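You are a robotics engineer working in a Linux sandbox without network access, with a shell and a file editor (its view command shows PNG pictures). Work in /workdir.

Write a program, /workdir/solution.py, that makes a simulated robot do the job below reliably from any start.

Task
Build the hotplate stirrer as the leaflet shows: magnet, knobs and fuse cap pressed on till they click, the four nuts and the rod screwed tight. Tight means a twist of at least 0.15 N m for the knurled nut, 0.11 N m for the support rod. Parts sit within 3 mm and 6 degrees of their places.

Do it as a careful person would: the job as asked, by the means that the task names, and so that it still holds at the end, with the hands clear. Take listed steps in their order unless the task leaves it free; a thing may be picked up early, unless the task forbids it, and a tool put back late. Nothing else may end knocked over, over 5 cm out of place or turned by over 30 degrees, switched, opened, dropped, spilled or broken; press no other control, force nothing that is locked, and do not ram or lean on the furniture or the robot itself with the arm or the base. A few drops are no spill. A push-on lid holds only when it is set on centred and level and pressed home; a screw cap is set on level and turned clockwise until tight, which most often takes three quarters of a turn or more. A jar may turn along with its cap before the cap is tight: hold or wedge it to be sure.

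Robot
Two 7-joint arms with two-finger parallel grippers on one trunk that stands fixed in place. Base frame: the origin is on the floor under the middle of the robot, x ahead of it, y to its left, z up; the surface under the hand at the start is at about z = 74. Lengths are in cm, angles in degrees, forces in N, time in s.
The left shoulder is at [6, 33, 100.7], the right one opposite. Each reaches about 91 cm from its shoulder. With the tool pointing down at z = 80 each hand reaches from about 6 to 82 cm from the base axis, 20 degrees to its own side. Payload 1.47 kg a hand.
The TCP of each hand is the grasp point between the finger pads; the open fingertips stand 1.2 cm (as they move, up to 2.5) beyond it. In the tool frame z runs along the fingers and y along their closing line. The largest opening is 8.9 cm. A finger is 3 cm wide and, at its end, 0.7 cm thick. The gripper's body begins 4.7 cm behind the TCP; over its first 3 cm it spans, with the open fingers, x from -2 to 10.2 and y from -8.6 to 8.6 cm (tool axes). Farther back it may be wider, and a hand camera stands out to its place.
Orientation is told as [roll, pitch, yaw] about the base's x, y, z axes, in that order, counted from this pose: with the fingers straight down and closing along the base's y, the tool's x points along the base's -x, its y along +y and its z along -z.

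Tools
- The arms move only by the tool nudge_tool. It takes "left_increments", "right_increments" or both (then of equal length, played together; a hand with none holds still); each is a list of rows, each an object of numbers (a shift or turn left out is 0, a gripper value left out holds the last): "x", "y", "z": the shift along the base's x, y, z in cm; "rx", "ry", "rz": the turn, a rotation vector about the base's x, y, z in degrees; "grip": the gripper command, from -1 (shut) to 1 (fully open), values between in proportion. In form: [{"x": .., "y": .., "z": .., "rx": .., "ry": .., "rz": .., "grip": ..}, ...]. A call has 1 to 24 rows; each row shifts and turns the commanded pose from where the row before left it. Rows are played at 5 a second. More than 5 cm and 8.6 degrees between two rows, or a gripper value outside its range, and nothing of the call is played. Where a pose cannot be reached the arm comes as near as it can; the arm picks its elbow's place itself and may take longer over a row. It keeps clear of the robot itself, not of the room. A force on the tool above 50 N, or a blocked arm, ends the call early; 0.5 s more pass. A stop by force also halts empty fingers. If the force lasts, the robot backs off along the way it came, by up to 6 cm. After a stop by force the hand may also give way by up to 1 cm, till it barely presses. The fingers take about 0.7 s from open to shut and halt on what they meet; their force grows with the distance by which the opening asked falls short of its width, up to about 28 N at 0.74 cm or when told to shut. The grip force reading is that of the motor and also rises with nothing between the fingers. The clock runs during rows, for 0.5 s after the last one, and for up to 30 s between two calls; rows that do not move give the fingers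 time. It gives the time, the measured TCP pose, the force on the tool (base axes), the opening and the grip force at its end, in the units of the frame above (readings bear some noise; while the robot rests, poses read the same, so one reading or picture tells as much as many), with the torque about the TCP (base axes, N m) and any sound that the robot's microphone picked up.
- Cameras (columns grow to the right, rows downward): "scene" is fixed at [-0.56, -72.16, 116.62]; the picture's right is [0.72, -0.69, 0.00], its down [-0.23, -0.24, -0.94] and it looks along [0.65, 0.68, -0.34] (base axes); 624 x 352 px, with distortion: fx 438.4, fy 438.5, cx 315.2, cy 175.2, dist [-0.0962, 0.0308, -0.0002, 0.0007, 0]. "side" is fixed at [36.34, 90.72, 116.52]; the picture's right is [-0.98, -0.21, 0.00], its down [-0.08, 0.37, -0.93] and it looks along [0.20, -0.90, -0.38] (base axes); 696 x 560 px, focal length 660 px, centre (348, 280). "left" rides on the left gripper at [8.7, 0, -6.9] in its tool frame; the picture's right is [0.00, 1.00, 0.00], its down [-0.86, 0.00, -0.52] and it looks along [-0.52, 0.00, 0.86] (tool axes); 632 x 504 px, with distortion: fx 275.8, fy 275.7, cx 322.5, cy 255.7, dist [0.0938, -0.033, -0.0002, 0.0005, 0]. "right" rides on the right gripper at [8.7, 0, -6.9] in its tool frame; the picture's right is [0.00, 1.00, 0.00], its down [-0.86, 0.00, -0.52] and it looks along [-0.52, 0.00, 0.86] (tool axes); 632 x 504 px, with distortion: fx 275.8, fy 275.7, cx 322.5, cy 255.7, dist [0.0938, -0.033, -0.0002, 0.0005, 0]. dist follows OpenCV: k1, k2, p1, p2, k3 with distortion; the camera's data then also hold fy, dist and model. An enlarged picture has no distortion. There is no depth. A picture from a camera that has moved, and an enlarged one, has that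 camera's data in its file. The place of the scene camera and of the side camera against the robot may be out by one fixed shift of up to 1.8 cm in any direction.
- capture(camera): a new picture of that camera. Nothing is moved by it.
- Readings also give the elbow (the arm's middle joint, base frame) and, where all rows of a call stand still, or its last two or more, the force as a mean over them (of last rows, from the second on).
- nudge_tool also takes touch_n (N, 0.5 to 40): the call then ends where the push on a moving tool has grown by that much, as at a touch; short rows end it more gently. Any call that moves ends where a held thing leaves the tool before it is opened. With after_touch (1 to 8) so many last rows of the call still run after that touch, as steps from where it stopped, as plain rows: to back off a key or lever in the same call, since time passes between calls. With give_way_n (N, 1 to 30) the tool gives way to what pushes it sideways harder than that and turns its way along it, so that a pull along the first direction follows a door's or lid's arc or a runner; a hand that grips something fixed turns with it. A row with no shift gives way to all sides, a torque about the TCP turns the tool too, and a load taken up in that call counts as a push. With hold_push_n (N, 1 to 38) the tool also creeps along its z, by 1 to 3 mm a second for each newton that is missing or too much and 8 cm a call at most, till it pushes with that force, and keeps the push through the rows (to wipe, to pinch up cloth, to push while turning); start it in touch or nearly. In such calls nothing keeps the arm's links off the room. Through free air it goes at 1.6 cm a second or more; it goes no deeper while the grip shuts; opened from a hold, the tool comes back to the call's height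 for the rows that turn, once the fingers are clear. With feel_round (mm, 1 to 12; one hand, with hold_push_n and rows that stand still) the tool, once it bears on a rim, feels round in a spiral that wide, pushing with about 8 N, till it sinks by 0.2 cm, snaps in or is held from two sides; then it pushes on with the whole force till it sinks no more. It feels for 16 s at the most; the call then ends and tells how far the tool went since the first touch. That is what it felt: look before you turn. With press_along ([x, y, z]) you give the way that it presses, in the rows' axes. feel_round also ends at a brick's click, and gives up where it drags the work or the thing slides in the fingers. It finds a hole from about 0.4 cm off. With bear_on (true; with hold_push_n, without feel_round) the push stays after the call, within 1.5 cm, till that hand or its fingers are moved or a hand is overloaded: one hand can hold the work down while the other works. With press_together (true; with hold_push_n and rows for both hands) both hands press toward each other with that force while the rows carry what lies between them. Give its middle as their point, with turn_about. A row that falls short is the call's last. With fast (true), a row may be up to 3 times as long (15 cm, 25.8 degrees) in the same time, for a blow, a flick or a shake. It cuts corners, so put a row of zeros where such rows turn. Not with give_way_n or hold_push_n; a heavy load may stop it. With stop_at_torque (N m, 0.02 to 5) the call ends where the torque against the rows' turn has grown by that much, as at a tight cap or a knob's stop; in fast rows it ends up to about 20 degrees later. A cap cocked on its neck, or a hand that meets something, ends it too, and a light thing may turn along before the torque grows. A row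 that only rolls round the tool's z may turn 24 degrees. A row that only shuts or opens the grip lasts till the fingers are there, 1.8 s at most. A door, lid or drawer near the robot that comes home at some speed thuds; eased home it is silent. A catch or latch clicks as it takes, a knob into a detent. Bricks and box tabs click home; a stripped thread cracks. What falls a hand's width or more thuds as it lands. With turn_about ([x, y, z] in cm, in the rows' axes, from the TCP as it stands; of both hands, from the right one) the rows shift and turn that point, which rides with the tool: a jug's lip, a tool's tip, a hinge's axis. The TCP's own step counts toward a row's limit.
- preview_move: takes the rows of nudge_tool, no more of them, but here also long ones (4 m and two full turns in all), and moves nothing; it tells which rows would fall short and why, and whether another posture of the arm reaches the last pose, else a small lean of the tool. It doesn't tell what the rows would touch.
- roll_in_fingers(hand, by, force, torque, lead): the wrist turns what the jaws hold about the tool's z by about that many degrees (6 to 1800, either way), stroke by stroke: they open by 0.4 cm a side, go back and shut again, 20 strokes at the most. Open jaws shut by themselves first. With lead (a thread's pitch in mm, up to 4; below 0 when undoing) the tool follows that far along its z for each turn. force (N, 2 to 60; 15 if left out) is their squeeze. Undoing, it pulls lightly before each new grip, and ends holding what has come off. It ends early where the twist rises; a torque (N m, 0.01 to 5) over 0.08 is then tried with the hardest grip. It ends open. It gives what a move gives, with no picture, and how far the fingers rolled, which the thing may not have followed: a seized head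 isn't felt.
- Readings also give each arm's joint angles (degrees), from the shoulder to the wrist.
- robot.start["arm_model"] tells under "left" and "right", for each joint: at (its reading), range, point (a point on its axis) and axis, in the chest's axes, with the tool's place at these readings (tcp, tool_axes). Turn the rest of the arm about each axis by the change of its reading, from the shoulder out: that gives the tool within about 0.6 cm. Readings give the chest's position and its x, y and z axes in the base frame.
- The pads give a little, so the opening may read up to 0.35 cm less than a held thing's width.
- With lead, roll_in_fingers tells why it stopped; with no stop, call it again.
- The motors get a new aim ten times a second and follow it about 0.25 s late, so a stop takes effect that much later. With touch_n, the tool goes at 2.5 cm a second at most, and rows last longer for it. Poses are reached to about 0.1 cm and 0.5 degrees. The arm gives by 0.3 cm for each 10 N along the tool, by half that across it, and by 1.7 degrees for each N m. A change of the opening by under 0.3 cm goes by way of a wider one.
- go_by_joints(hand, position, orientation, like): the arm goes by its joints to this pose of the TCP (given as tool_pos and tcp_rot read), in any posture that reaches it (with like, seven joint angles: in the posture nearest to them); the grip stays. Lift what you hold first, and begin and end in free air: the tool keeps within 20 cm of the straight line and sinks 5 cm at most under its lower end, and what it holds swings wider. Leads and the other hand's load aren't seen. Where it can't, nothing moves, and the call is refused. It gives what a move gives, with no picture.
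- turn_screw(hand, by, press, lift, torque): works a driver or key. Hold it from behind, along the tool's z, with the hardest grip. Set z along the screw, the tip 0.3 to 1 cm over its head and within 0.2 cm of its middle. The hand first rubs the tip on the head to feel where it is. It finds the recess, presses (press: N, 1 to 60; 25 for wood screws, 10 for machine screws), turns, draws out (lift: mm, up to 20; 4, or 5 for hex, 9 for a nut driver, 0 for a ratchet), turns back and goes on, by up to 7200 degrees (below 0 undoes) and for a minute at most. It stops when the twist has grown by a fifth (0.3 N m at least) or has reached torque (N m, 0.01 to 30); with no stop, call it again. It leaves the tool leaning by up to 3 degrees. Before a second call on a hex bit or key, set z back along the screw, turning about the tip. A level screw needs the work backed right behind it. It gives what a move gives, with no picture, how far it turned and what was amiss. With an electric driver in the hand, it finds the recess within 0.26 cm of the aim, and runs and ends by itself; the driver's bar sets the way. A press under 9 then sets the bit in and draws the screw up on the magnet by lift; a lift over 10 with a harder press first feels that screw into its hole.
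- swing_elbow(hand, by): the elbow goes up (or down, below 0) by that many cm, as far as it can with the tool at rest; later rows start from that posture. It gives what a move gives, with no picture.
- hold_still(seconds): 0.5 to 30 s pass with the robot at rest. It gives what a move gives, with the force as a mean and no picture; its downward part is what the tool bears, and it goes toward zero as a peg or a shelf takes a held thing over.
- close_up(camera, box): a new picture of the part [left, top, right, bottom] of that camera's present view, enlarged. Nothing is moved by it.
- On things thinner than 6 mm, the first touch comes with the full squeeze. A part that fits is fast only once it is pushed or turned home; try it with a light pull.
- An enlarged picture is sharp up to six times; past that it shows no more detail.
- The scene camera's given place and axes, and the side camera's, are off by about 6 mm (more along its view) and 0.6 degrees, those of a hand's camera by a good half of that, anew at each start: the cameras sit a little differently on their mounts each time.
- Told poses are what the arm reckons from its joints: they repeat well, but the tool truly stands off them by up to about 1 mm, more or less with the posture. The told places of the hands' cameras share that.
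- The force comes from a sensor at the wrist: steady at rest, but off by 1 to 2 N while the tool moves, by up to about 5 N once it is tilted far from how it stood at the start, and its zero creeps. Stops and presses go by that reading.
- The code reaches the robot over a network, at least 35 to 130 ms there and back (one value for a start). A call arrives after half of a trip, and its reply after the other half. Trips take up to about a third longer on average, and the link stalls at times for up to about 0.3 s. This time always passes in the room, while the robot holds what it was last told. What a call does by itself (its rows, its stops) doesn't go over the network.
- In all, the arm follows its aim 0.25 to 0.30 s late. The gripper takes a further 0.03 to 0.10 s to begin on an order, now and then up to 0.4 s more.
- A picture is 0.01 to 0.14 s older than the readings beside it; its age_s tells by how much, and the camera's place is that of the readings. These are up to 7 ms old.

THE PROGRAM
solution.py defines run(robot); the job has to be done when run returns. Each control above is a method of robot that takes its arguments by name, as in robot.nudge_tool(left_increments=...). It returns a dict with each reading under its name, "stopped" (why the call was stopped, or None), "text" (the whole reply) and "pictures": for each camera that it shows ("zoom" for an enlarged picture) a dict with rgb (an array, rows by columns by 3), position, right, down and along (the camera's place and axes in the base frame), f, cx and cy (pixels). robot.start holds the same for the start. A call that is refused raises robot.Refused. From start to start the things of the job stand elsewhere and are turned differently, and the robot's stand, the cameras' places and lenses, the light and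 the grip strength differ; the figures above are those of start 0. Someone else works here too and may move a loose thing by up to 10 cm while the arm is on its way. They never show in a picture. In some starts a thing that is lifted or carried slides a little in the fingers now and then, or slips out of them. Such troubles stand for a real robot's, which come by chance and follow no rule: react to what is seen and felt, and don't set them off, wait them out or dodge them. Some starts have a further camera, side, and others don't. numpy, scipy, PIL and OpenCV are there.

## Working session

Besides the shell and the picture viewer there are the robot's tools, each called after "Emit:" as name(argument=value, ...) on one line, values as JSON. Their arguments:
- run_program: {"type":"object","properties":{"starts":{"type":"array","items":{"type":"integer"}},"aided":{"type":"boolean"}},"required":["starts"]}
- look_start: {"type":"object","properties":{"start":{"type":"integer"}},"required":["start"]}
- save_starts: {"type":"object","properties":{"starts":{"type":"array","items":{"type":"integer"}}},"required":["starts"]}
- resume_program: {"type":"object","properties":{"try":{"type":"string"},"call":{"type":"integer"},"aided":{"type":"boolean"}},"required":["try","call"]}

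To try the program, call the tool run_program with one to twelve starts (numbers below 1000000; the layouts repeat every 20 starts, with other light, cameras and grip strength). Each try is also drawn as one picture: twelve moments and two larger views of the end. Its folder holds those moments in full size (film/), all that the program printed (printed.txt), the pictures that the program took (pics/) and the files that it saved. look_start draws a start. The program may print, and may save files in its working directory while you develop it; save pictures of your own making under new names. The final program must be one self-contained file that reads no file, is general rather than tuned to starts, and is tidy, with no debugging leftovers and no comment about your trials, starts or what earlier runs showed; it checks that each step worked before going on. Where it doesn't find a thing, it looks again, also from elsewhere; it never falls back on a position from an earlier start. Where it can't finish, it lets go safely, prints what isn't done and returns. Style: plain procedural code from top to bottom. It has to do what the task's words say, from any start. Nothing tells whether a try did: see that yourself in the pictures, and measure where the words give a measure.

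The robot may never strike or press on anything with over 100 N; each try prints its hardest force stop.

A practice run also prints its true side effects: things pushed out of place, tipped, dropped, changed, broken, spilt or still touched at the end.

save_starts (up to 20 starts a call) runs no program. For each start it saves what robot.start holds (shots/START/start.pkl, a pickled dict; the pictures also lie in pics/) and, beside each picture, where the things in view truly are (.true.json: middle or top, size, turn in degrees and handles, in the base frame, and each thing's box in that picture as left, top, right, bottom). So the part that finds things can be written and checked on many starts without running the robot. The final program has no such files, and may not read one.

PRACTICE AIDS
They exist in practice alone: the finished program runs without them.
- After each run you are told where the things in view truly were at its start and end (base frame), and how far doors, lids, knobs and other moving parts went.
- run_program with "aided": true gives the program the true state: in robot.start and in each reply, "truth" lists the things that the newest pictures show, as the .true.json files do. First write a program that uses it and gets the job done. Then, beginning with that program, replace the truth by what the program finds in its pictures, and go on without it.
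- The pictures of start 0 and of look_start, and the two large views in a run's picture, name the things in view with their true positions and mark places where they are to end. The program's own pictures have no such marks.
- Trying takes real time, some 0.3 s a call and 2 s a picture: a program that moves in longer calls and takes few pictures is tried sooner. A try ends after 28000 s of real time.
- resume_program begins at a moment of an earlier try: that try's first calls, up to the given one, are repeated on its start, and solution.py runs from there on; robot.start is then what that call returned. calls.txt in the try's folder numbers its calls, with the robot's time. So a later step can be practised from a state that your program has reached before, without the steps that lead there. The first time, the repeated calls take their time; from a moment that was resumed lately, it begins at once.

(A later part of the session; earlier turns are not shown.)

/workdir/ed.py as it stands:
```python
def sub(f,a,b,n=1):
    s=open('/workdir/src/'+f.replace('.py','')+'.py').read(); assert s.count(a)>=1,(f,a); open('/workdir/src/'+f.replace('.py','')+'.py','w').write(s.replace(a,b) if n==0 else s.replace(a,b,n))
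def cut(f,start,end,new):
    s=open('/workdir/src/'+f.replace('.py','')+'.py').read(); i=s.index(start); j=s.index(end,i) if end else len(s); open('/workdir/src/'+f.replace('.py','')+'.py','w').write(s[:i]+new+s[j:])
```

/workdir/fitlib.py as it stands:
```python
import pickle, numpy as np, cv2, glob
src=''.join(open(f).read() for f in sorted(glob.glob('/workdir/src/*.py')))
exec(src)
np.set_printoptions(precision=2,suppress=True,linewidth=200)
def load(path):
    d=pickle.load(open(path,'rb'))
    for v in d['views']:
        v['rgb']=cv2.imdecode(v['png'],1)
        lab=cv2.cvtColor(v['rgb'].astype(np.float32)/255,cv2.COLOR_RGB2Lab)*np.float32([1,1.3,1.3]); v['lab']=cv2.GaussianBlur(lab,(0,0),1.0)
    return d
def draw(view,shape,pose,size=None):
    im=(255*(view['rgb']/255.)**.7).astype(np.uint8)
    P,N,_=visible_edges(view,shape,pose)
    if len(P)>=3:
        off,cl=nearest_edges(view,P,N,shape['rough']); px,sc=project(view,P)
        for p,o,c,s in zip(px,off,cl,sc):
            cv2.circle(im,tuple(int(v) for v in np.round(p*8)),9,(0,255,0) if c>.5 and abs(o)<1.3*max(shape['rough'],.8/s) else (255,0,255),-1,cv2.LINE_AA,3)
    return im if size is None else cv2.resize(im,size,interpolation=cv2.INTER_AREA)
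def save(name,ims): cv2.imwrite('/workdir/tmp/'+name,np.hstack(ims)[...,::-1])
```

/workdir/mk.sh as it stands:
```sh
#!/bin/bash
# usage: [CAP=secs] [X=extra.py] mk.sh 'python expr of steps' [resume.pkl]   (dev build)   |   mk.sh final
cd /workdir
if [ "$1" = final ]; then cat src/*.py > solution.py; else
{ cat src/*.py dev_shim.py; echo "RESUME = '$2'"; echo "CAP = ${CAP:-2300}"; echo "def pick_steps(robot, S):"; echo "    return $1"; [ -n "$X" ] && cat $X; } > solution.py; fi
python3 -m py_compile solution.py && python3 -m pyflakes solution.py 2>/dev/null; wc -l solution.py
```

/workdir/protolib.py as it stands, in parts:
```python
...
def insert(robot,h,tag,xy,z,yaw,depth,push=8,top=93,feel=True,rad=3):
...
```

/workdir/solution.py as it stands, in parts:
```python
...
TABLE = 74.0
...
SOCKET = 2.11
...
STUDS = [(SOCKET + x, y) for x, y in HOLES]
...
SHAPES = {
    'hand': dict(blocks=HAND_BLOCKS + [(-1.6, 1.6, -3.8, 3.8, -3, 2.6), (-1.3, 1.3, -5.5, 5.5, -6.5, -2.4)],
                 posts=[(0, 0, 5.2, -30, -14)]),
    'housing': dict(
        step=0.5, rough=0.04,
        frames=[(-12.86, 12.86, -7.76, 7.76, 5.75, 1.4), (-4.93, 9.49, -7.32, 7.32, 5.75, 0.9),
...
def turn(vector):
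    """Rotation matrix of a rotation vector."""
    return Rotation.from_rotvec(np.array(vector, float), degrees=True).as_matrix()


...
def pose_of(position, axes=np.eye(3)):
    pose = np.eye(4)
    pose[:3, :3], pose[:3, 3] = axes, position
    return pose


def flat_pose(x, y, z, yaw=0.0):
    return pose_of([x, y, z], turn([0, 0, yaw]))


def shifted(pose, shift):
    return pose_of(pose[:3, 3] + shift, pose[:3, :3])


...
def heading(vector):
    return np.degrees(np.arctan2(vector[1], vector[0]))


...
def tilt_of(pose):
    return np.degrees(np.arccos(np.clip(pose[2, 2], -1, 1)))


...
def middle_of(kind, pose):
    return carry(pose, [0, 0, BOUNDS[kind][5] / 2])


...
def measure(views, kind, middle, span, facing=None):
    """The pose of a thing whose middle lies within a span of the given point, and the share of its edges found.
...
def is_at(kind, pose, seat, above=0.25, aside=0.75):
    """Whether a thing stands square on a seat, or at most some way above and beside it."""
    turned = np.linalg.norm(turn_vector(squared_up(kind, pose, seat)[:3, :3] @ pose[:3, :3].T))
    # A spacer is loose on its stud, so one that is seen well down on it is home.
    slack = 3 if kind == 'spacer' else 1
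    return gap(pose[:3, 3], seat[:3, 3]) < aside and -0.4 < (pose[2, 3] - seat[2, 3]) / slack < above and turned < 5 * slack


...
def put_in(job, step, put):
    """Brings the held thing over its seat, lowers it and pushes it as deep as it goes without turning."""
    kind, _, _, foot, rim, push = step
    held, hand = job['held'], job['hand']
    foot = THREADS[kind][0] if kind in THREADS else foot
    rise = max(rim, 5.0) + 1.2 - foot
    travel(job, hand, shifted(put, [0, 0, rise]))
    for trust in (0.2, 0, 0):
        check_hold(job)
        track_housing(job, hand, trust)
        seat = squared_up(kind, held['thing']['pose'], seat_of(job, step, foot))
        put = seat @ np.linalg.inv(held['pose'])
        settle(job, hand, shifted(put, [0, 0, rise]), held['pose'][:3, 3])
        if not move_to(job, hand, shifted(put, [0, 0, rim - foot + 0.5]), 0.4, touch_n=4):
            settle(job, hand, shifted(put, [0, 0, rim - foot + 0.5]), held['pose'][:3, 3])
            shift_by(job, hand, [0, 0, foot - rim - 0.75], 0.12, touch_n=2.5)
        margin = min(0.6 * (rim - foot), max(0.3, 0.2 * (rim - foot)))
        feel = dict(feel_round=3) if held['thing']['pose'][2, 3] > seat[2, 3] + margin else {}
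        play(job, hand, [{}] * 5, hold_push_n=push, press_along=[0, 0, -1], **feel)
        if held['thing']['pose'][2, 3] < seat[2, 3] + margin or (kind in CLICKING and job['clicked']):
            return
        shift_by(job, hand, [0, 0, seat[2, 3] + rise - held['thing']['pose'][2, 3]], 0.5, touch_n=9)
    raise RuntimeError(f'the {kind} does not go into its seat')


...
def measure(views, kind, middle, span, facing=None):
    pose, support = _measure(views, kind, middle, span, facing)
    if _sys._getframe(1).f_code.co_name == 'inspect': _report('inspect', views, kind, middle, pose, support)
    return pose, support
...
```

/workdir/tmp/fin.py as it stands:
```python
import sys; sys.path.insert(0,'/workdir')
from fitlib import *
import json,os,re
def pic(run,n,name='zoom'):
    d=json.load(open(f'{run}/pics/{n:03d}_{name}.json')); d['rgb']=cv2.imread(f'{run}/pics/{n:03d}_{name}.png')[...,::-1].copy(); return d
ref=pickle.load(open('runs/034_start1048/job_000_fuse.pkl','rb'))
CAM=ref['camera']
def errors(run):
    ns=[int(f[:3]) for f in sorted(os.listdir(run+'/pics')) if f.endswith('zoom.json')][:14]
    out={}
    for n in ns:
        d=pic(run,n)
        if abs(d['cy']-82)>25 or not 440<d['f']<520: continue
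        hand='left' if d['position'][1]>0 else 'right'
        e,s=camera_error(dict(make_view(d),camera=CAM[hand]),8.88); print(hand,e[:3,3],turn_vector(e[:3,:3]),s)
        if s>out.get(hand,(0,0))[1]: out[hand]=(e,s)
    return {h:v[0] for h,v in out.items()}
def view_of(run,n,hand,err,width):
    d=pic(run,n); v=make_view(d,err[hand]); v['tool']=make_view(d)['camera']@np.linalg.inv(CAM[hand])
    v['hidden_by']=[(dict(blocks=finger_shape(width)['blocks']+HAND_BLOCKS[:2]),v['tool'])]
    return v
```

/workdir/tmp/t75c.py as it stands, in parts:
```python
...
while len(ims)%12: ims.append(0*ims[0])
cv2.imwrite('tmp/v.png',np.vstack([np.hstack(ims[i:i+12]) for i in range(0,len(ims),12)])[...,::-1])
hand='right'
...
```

```bash
cd /workdir; nproc; cut -c1-230 runs/036_start1068/trace.txt; for r in runs/035_*; do echo $r $(tail -1 $r/calls.txt) $(stat -c %y $r/calls.txt | cut -c12-19) $(stat -c %y $r/solution.py | cut -c12-19); done
```

```text
2
[0 0 3015] tool [ 66.4    9.17 100.14] wound 311.71060171984345 [0.1, -0.5, -2.0]
[1 1542 3023]    . nudge 11 {'touch_n': 2.5} l [66.37, 9.25, 99.39] [-0.5, -0.2, -69.7] F[0.3, -0.6, -0.3] T[0.19, 0.02, -0.01] w1.01/28 q[50, 53, -65, 55, 47, 94, 113] stopped in row 10 (left hand): the force on the tool changed 
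[2 1544 3031]    . nudge 5 {'hold_push_n': 4} l [66.37, 9.25, 99.39] [-0.5, -0.2, -69.7] F[0.03, -0.67, 1.94] T[0.2, 0.01, -0.01] w1.01/28 q[50, 53, -65, 55, 47, 94, 113]  
[3 1550 3064]    . nudge 24 {'stop_at_torque': 0.06} l [66.34, 9.31, 99.38] [-0.2, 0.0, 98.2] F[-0.8, -1.5, 4.0] T[0.05, 0.3, 0.03] w0.97/28 q[42, 43, -39, 58, 26, 86, -72]  
[4 1553 3083]    . nudge 13 {'stop_at_torque': 0.06} l [66.36, 9.34, 99.38] [-0.5, -0.4, -5.9] F[-0.3, -0.3, 2.9] T[0.26, 0.08, 0.0] w0.97/28 q[33, 39, -20, 60, 13, 83, -171]  
[5 1554 3089]    . nudge 3  l [66.38, 9.28, 99.38] [-0.3, -0.4, -5.7] F[-0.14, -0.13, 1.51] T[0.35, 0.02, -0.02] w0.97/28 q[33, 39, -20, 59, 13, 83, -170]  
[6 1555 3095]    . nudge 3  l [66.35, 9.24, 99.42] [-0.6, -0.4, -5.7] F[0.07, -0.43, -1.67] T[0.15, 0.04, -0.01] w0.97/27 q[33, 39, -20, 59, 13, 83, -170]  
[7 1556 3100]    . nudge 3  l [66.36, 9.24, 99.47] [-0.6, -0.4, -5.7] F[-0.01, -0.44, -1.89] T[0.17, 0.03, -0.01] w0.97/28 q[33, 39, -20, 59, 13, 83, -170]  
[8 1558 3103]    . nudge 3  l [66.37, 9.23, 99.62] [-0.6, -0.4, -5.7] F[-0.09, -0.57, -1.89] T[0.17, 0.02, -0.01] w0.97/28 q[33, 39, -20, 59, 13, 83, -170]  
[9 1559 3106]    . nudge 3  l [66.37, 9.23, 99.66] [-0.6, -0.4, -5.7] F[-0.09, -0.67, -1.94] T[0.2, 0.01, 0.0] w0.97/28 q[33, 39, -20, 59, 13, 84, -170]  
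[10 1560 3111]    . nudge 5  l [66.32, 9.18, 99.17] [-0.6, -0.5, -5.7] F[0.0, -0.5, -1.7] T[0.16, -0.04, -0.01] w0.97/28 q[33, 39, -20, 60, 13, 82, -170]  
runs/035_start1060 852 1619.9 s nudge_tool 00:00:00 14:25:50
runs/035_start1061 856 1597.5 s nudge_tool 00:00:00 14:26:40
runs/035_start1063 902 1732.2 s nudge_tool 00:00:00 14:27:32
runs/035_start1065 946 1756.9 s nudge_tool 00:00:00 14:27:30
runs/035_start1066 889 1625.1 s nudge_tool 00:00:00 14:26:42
runs/035_start1067 1058 1952.2 s nudge_tool 00:00:00 14:27:28
runs/035_start1068 945 1747.3 s nudge_tool 00:00:00 14:27:32
runs/035_start1070 960 1733.2 s nudge_tool 00:00:00 14:25:49
runs/035_start1072 870 1558.8 s nudge_tool 00:00:00 14:25:50
runs/035_start1073 923 1680.3 s nudge_tool 00:00:00 14:26:40
runs/035_start1074 878 1576.3 s nudge_tool 00:00:00 14:25:49
runs/035_start1075 568 1118.7 s nudge_tool 00:00:00 14:26:40
```

```bash
cd /workdir; python - <<'E'
import sys; sys.path.insert(0,'/workdir')
from ed import *
sub('90_job','''        margin = min(0.6 * (rim - foot), max(0.3, 0.2 * (rim - foot)))
''','''        # The rod's tapered end comes close to its thread even where it rests on the rim of the hole.
        margin = 0.15 if kind == 'rod' else min(0.6 * (rim - foot), max(0.3, 0.2 * (rim - foot)))
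''')
E
./mk.sh final; awk 'length>128' solution.py | wc -l; diff -r tmp/src_035 src | grep -c '^>' ; cat > tmp/t75e.py <<'E'
exec(open('/workdir/tmp/fin.py').read())
run='runs/035_start1075'; err=errors(run)
H=flat_pose(50.93,1.49,TABLE,-3.7)
parts=lambda H:[(SHAPES['panel'],H@pose_of([-8.9,0,5.8])),(SHAPES['cap'],H@pose_of([11.31,-5,7.5])),(SHAPES['shield'],H@pose_of([SOCKET,0,5.8])),(SHAPES['spacer'],H@pose_of([*STUDS[0],5.95]))]
vs=[view_of(run,n,'right',err,2.4) for n in (528,530)]
for w in vs: w['hidden_by']+=parts(H)
p,s=measure(vs,'housing',middle_of('housing',H),2.0,H[:3,0]); print('housing',p[:3,3],heading(p[:3,0]),tilt_of(p),s)
seat=H@pose_of([*STUDS[1],5.95]); print(is_at('spacer',pose_of([57.79,-3.99,80.39],turn([6.7,0,0])),seat), is_at('nut',seat,seat), is_at('spacer',shifted(seat,[0,0,3.3]),seat))
E
python tmp/t75e.py | tail -2; mkdir -p tmp/src_037; cp src/* tmp/src_037/
```

```text
2055 solution.py
0
18
housing [50.56  1.5  74.37] -2.472527834086234 0.000595437190401885 0.6476734
True True False
```

Emit:
run_program(starts=[1080,1081,1082,1083,1084])

```text
start 1080: the program ran to its end; ended at 1637 s after 880 calls; force stops 0; side effects: none; picture: runs/037_start1080/film.png
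truly, at the start (base frame, cm): hotplate housing middle [55.9, 2.0, 78.7], turned -90.0 degrees; stirrer motor middle [70.4, -19.1, 76.6], turned -58.0 degrees; circuit board middle [58.5, -34.5, 77.3], turned -92.0 degrees; control panel middle [68.8, -33.1, 76.1], turned -86.0 degrees; fuse middle [50.0, 26.1, 76.2], turned -93.0 degrees; heat shield middle [46.2, 39.3, 76.7], turned -93.0 degrees; ceramic spacer middle [38.1, 8.0, 75.0], turned 150.0 degrees; ceramic spacer middle [51.7, -41.8, 75.6], turned 55.0 degrees; ceramic spacer middle [44.2, -24.5, 75.6], turned 11.0 degrees; ceramic spacer middle [43.4, -19.2, 75.6], turned 102.0 degrees; heater plate middle [63.2, 38.4, 76.9], turned -93.0 degrees; white top plate middle [62.2, 21.4, 77.4], turned -93.0 degrees; ring magnet middle [59.1, -19.9, 75.1], turned 150.0 degrees; red knob middle [36.9, -6.4, 74.9], turned 82.0 degrees; blue knob middle [40.2, -29.3, 75.5], turned 4.0 degrees; fuse cap middle [49.8, 29.8, 75.6], turned 34.0 degrees
truly, at the end (base frame, cm): hotplate housing middle [48.0, 1.2, 78.7], turned -89.0 degrees; stirrer motor middle [50.2, 1.2, 77.4], turned -14.0 degrees; circuit board middle [39.0, 1.0, 79.5], turned -89.0 degrees; control panel middle [39.2, 1.0, 80.5], turned -89.0 degrees; fuse middle [59.5, -3.7, 81.4], turned -125.0 degrees; heat shield middle [50.1, 1.2, 80.3], turned -179.0 degrees; ceramic spacer middle [55.1, 6.2, 81.0], turned 154.0 degrees; ceramic spacer middle [45.3, -3.9, 81.0], turned 106.0 degrees; ceramic spacer middle [45.1, 6.2, 81.0], turned 39.0 degrees; ceramic spacer middle [55.2, -3.7, 81.0], turned 116.0 degrees; heater plate middle [50.2, 1.2, 82.7], turned -179.0 degrees; white top plate middle [50.2, 1.3, 82.6], turned -89.0 degrees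; ring magnet middle [50.2, 1.2, 79.1], turned 174.0 degrees; red knob middle [38.3, 5.6, 81.1], turned -11.0 degrees; blue knob middle [38.5, -3.6, 81.1], turned -9.0 degrees; fuse cap middle [59.5, -3.6, 82.5], turned 16.0 degrees
setback: the housing is not where it was

start 1081: the program ran to its end; ended at 1075 s after 362 calls; force stops 0; side effects: none; picture: runs/037_start1081/film.png
truly, at the start (base frame, cm): hotplate housing middle [62.9, 8.1, 78.7], turned -94.0 degrees; stirrer motor middle [74.4, -7.1, 76.6], turned 146.0 degrees; circuit board middle [44.8, -13.5, 76.5], turned -1.0 degrees; control panel middle [70.4, -29.5, 76.1], turned -90.0 degrees; fuse middle [56.4, 31.0, 76.2], turned -89.0 degrees; heat shield middle [51.7, 44.0, 76.7], turned -89.0 degrees; ceramic spacer middle [53.9, -30.0, 75.6], turned -46.0 degrees; ceramic spacer middle [77.0, -18.6, 74.7], turned 91.0 degrees; ceramic spacer middle [55.3, -9.6, 75.6], turned 73.0 degrees; ceramic spacer middle [71.3, -14.8, 75.6], turned 130.0 degrees; heater plate middle [68.7, 44.2, 76.9], turned -89.0 degrees; white top plate middle [68.9, 27.2, 77.4], turned -89.0 degrees; ring magnet middle [88.3, -30.8, 74.5], turned 95.0 degrees; red knob middle [45.4, -22.1, 75.5], turned 91.0 degrees; blue knob middle [44.6, 4.8, 74.9], turned -22.0 degrees; fuse cap middle [41.9, 31.4, 75.0], turned 69.0 degrees
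truly, at the end (base frame, cm): hotplate housing middle [50.9, 6.9, 78.7], turned -93.0 degrees; stirrer motor middle [53.1, 6.8, 77.4], turned 155.0 degrees; circuit board middle [41.8, 7.3, 79.5], turned -93.0 degrees; control panel middle [41.9, 7.3, 80.5], turned -93.0 degrees; fuse middle [62.0, 1.2, 81.4], turned -120.0 degrees; heat shield middle [51.7, 44.0, 76.7], turned -89.0 degrees; ceramic spacer middle [53.9, -30.0, 75.6], turned -46.0 degrees; ceramic spacer middle [77.0, -18.6, 74.7], turned 91.0 degrees; ceramic spacer middle [55.3, -9.6, 75.6], turned 73.0 degrees; ceramic spacer middle [71.3, -14.8, 75.6], turned 130.0 degrees; heater plate middle [68.7, 44.2, 76.9], turned -89.0 degrees; white top plate middle [68.9, 27.2, 77.4], turned -89.0 degrees; ring magnet middle [53.1, 6.8, 79.1], turned 127.0 degrees; red knob middle [41.3, -4.1, 74.9], turned -123.0 degrees; blue knob middle [41.5, 19.1, 74.9], turned 6.0 degrees; fuse cap middle [61.9, 1.2, 82.5], turned 41.0 degrees
setback: the magnet has left the fingers
setback: the red knob has left the fingers
setback: the red knob cannot be taken where it is
setback: the red knob cannot be taken where it is
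setback: the red knob cannot be taken where it is
setback: the red knob cannot be taken where it is
setback: the red knob cannot be taken where it is
setback: the red knob cannot be taken where it is
setback: the red knob cannot be taken where it is
setback: the red knob cannot be taken where it is
setback: the red knob cannot be taken where it is
setback: the red knob cannot be taken where it is
setback: the red knob cannot be taken where it is
setback: the red knob cannot be taken where it is
setback: the red knob cannot be taken where it is
setback: the red knob cannot be taken where it is
setback: the red knob cannot be taken where it is
Stopped: the red knob could not be built in. Not done: red knob, blue knob, shield, spacer, spacer, spacer, spacer, heater, nut, nut, nut, nut, top, rod

start 1082: the program ran to its end; ended at 1537 s after 836 calls; force stops 0; side effects: none; picture: runs/037_start1082/film.png
truly, at the start (base frame, cm): hotplate housing middle [58.5, 1.6, 78.7], turned -92.0 degrees; stirrer motor middle [77.7, -15.2, 76.4], turned 97.0 degrees; circuit board middle [62.0, -33.5, 77.3], turned -90.0 degrees; control panel middle [71.6, -33.5, 76.1], turned -90.0 degrees; fuse middle [54.3, 27.4, 76.2], turned -88.0 degrees; heat shield middle [49.4, 40.3, 76.7], turned -88.0 degrees; ceramic spacer middle [44.2, -14.8, 75.6], turned -52.0 degrees; ceramic spacer middle [53.2, -39.1, 75.6], turned 89.0 degrees; ceramic spacer middle [44.1, -23.5, 75.6], turned -96.0 degrees; ceramic spacer middle [57.9, -14.1, 75.6], turned 95.0 degrees; heater plate middle [66.4, 40.8, 76.9], turned -88.0 degrees; white top plate middle [66.9, 23.8, 77.4], turned -88.0 degrees; ring magnet middle [73.6, -21.6, 75.1], turned 100.0 degrees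; red knob middle [42.5, -33.6, 75.3], turned 96.0 degrees; blue knob middle [83.8, -31.3, 74.9], turned -170.0 degrees; fuse cap middle [88.8, 27.9, 75.0], turned 63.0 degrees
truly, at the end (base frame, cm): hotplate housing middle [50.6, 1.2, 78.7], turned -92.0 degrees; stirrer motor middle [52.7, 1.2, 77.4], turned 92.0 degrees; circuit board middle [41.6, 1.5, 79.5], turned -92.0 degrees; control panel middle [41.7, 1.6, 80.5], turned -92.0 degrees; fuse middle [61.8, -4.2, 81.4], turned -119.0 degrees; heat shield middle [52.8, 1.0, 80.3], turned -92.0 degrees; ceramic spacer middle [57.5, -4.1, 81.0], turned -54.0 degrees; ceramic spacer middle [48.0, 6.3, 81.0], turned 148.0 degrees; ceramic spacer middle [58.0, 5.9, 81.0], turned -76.0 degrees; ceramic spacer middle [47.5, -3.7, 81.0], turned 110.0 degrees; heater plate middle [52.8, 1.1, 82.7], turned -92.0 degrees; white top plate middle [52.7, 1.2, 82.6], turned -92.0 degrees; ring magnet middle [52.7, 1.2, 79.1], turned 122.0 degrees; red knob middle [41.2, 6.2, 81.1], turned 24.0 degrees; blue knob middle [40.8, -3.0, 81.1], turned 166.0 degrees; fuse cap middle [61.7, -4.2, 82.5], turned 20.0 degrees

start 1083: the program ran to its end; ended at 1776 s after 967 calls; force stops 0; side effects: none; picture: runs/037_start1083/film.png
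truly, at the start (base frame, cm): hotplate housing middle [51.4, 13.4, 78.7], turned -89.0 degrees; stirrer motor middle [73.1, -15.9, 76.1], turned -104.0 degrees; circuit board middle [47.8, -17.3, 77.3], turned -17.0 degrees; control panel middle [65.5, -26.4, 75.8], turned -175.0 degrees; fuse middle [47.0, 37.4, 76.2], turned -89.0 degrees; heat shield middle [42.2, 50.2, 76.7], turned -89.0 degrees; ceramic spacer middle [49.5, -1.0, 75.6], turned -64.0 degrees; ceramic spacer middle [64.9, -6.8, 75.6], turned -69.0 degrees; ceramic spacer middle [32.3, -28.9, 74.7], turned -88.0 degrees; ceramic spacer middle [31.2, -3.2, 75.0], turned -16.0 degrees; heater plate middle [59.2, 50.7, 76.9], turned -89.0 degrees; white top plate middle [59.6, 33.7, 77.4], turned -89.0 degrees; ring magnet middle [40.3, -9.6, 75.1], turned -9.0 degrees; red knob middle [43.6, -3.0, 75.5], turned 66.0 degrees; blue knob middle [59.4, -1.6, 75.5], turned 59.0 degrees; fuse cap middle [36.7, 28.4, 75.6], turned 105.0 degrees
truly, at the end (base frame, cm): hotplate housing middle [41.1, 13.6, 78.7], turned -88.0 degrees; stirrer motor middle [43.3, 13.7, 77.4], turned -44.0 degrees; circuit board middle [32.1, 13.3, 79.5], turned -88.0 degrees; control panel middle [32.2, 13.3, 80.5], turned -88.0 degrees; fuse middle [52.6, 9.0, 81.4], turned -120.0 degrees; heat shield middle [43.3, 13.7, 80.3], turned -178.0 degrees; ceramic spacer middle [48.5, 8.9, 81.0], turned -33.0 degrees; ceramic spacer middle [38.2, 18.5, 81.0], turned -40.0 degrees; ceramic spacer middle [38.5, 8.5, 81.0], turned -32.0 degrees; ceramic spacer middle [48.2, 18.9, 81.0], turned 26.0 degrees; heater plate middle [43.3, 13.7, 82.7], turned -89.0 degrees; white top plate middle [43.2, 13.7, 82.6], turned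 -89.0 degrees; ring magnet middle [43.3, 13.7, 79.1], turned 15.0 degrees; red knob middle [31.4, 17.9, 81.1], turned 165.0 degrees; blue knob middle [31.7, 8.7, 81.1], turned 113.0 degrees; fuse cap middle [52.6, 9.0, 82.5], turned 100.0 degrees
setback: the nut has left the fingers
setback: the fingers missed the spacer
setback: the heater has left the fingers

start 1084: the program ran to its end; ended at 1889 s after 989 calls; force stops 0; side effects: none; picture: runs/037_start1084/film.png
truly, at the start (base frame, cm): hotplate housing middle [46.0, -3.0, 78.7], turned -90.0 degrees; stirrer motor middle [56.5, -19.5, 76.6], turned -90.0 degrees; circuit board middle [44.6, -48.3, 76.7], turned -140.0 degrees; control panel middle [65.0, -37.2, 75.5], turned 38.0 degrees; fuse middle [42.4, 20.4, 76.2], turned -89.0 degrees; heat shield middle [37.8, 33.3, 76.7], turned -89.0 degrees; ceramic spacer middle [33.2, -37.5, 75.6], turned -123.0 degrees; ceramic spacer middle [49.3, -38.7, 75.6], turned 78.0 degrees; ceramic spacer middle [29.4, -33.1, 75.6], turned -139.0 degrees; ceramic spacer middle [62.6, -18.0, 74.7], turned -86.0 degrees; heater plate middle [54.8, 33.5, 76.9], turned -89.0 degrees; white top plate middle [55.0, 16.5, 77.4], turned -89.0 degrees; ring magnet middle [59.3, -26.0, 75.1], turned -108.0 degrees; red knob middle [46.5, -15.5, 75.5], turned -46.0 degrees; blue knob middle [28.1, -22.9, 75.4], turned 76.0 degrees; fuse cap middle [27.4, -5.8, 75.0], turned 114.0 degrees
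truly, at the end (base frame, cm): hotplate housing middle [42.8, -3.8, 78.7], turned -89.0 degrees; stirrer motor middle [45.0, -3.7, 77.4], turned -97.0 degrees; circuit board middle [33.8, -3.9, 79.5], turned -89.0 degrees; control panel middle [33.9, -3.9, 80.5], turned -89.0 degrees; fuse middle [54.3, -8.5, 81.4], turned -104.0 degrees; heat shield middle [44.9, -3.7, 80.3], turned -89.0 degrees; ceramic spacer middle [50.0, -8.7, 81.0], turned -58.0 degrees; ceramic spacer middle [39.9, 1.2, 81.0], turned 98.0 degrees; ceramic spacer middle [49.9, 1.3, 81.0], turned 145.0 degrees; ceramic spacer middle [40.1, -8.8, 81.0], turned 132.0 degrees; heater plate middle [44.9, -3.8, 82.7], turned -89.0 degrees; white top plate middle [44.9, -3.7, 82.6], turned -89.0 degrees; ring magnet middle [45.0, -3.7, 79.1], turned -72.0 degrees; red knob middle [33.1, 0.7, 81.1], turned -55.0 degrees; blue knob middle [33.3, -8.5, 81.1], turned 90.0 degrees; fuse cap middle [54.3, -8.5, 82.5], turned 95.0 degrees
setback: the nut has left the fingers
setback: the nut cannot be taken where it is
setback: the nut cannot be taken where it is
setback: the fingers met something at the nut
setback: the nut cannot be taken where it is
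```

```bash
cd /workdir; cmp solution.py runs/037_start1080/solution.py && echo same; python - <<'E'
import cv2,numpy as np,glob
ims=[]
for r in ['037_start1080','037_start1081','037_start1082','037_start1083','037_start1084','035_start1070','035_start1072','035_start1073','035_start1074']:
    im=cv2.imread(sorted(glob.glob(f'runs/{r}/film/*.png'))[-1]); h,w=im.shape[:2]
    im=cv2.resize(im[int(.15*h):int(.85*h),int(.25*w):int(.75*w)],(600,470),interpolation=cv2.INTER_CUBIC); cv2.putText(im,r[-4:],(5,25),0,0.9,(0,255,255),2); ims.append(im)
cv2.imwrite('tmp/v.png',np.vstack([np.hstack(ims[i:i+3]) for i in (0,3,6)]))
E
```

```text
same
```

View /workdir/tmp/v.png

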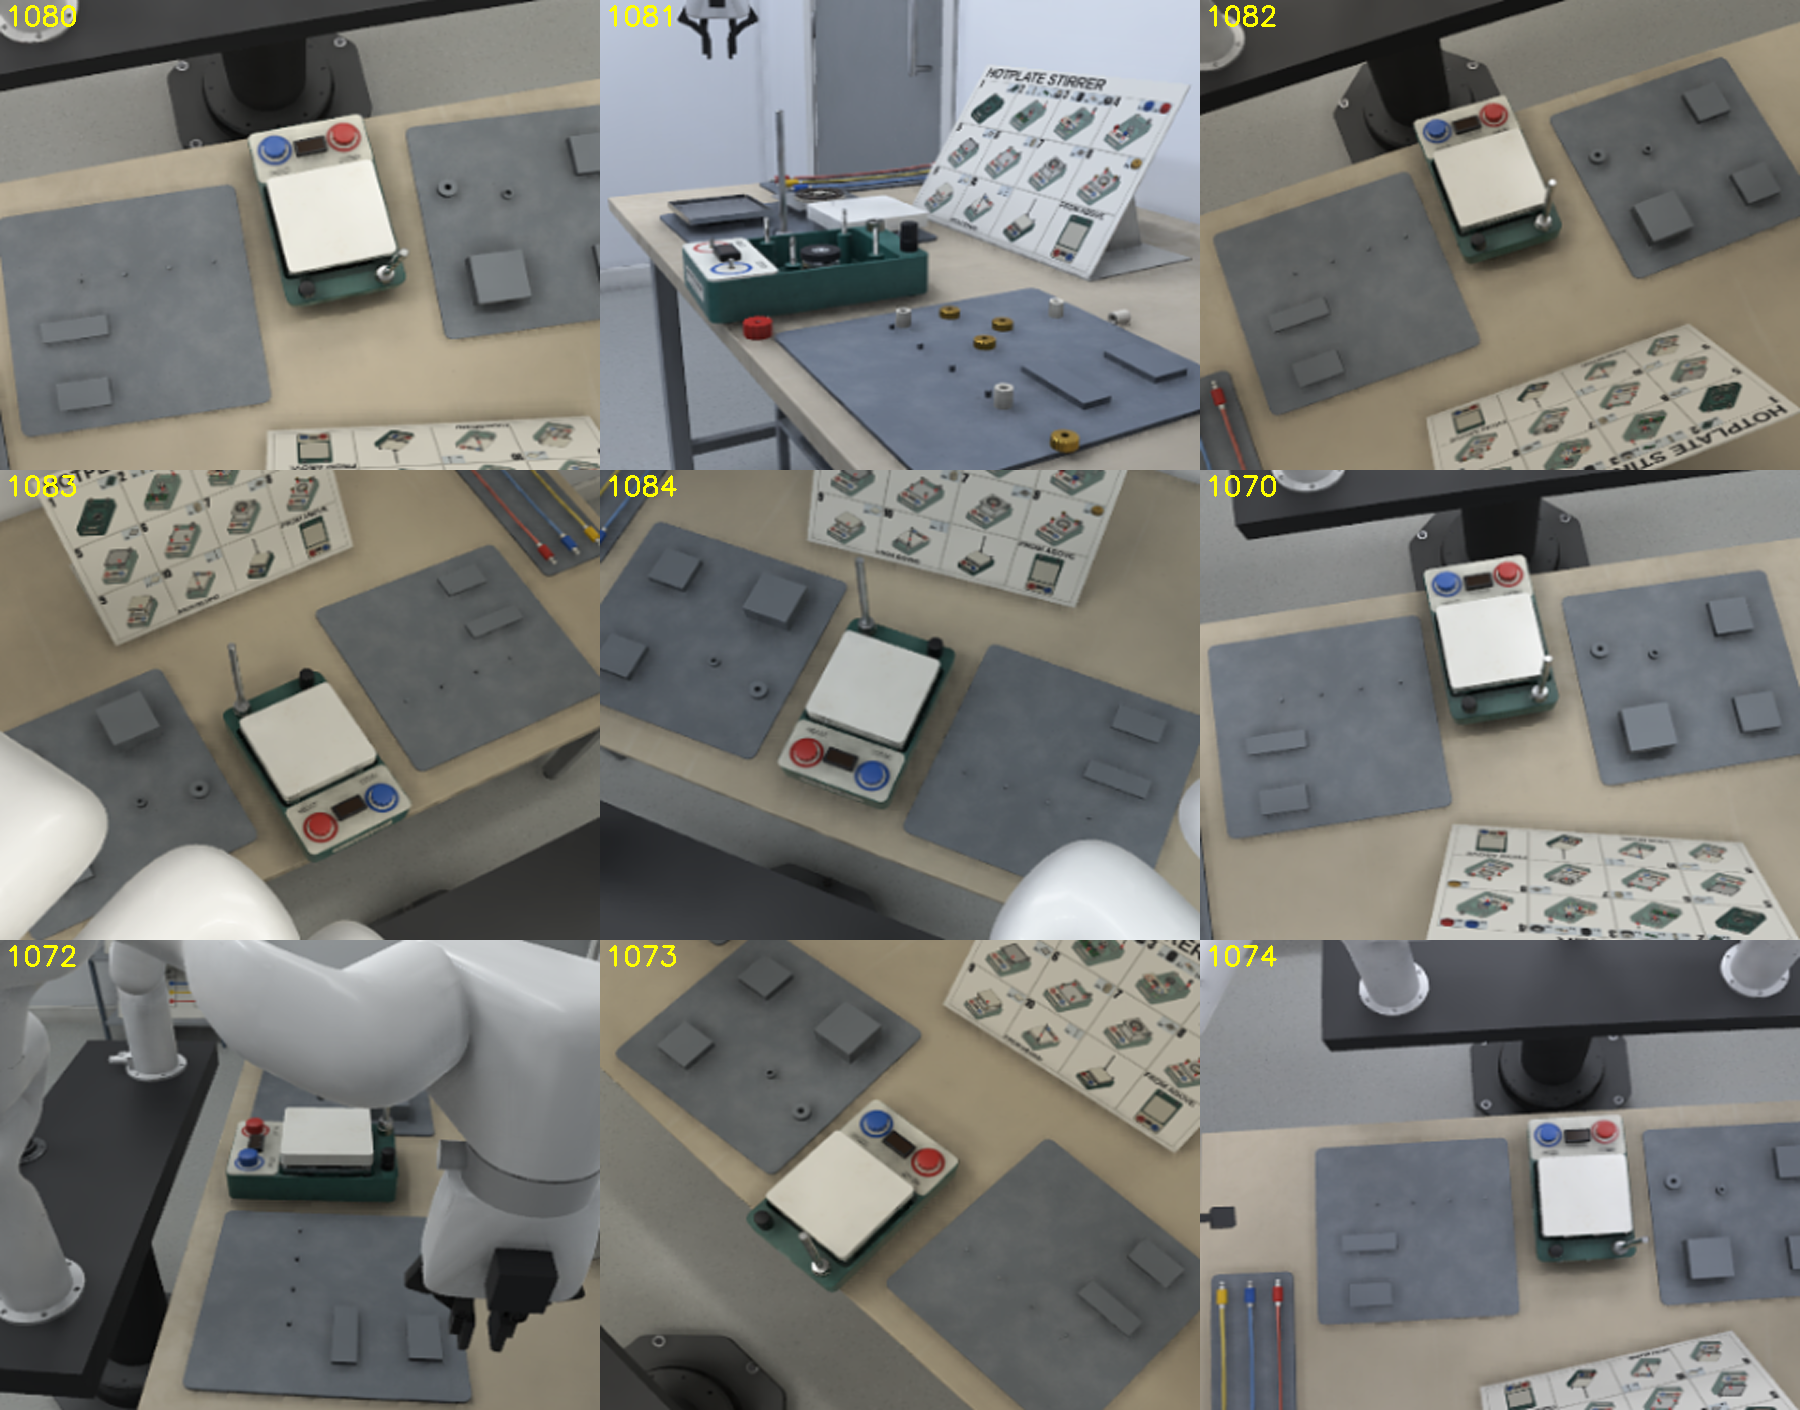

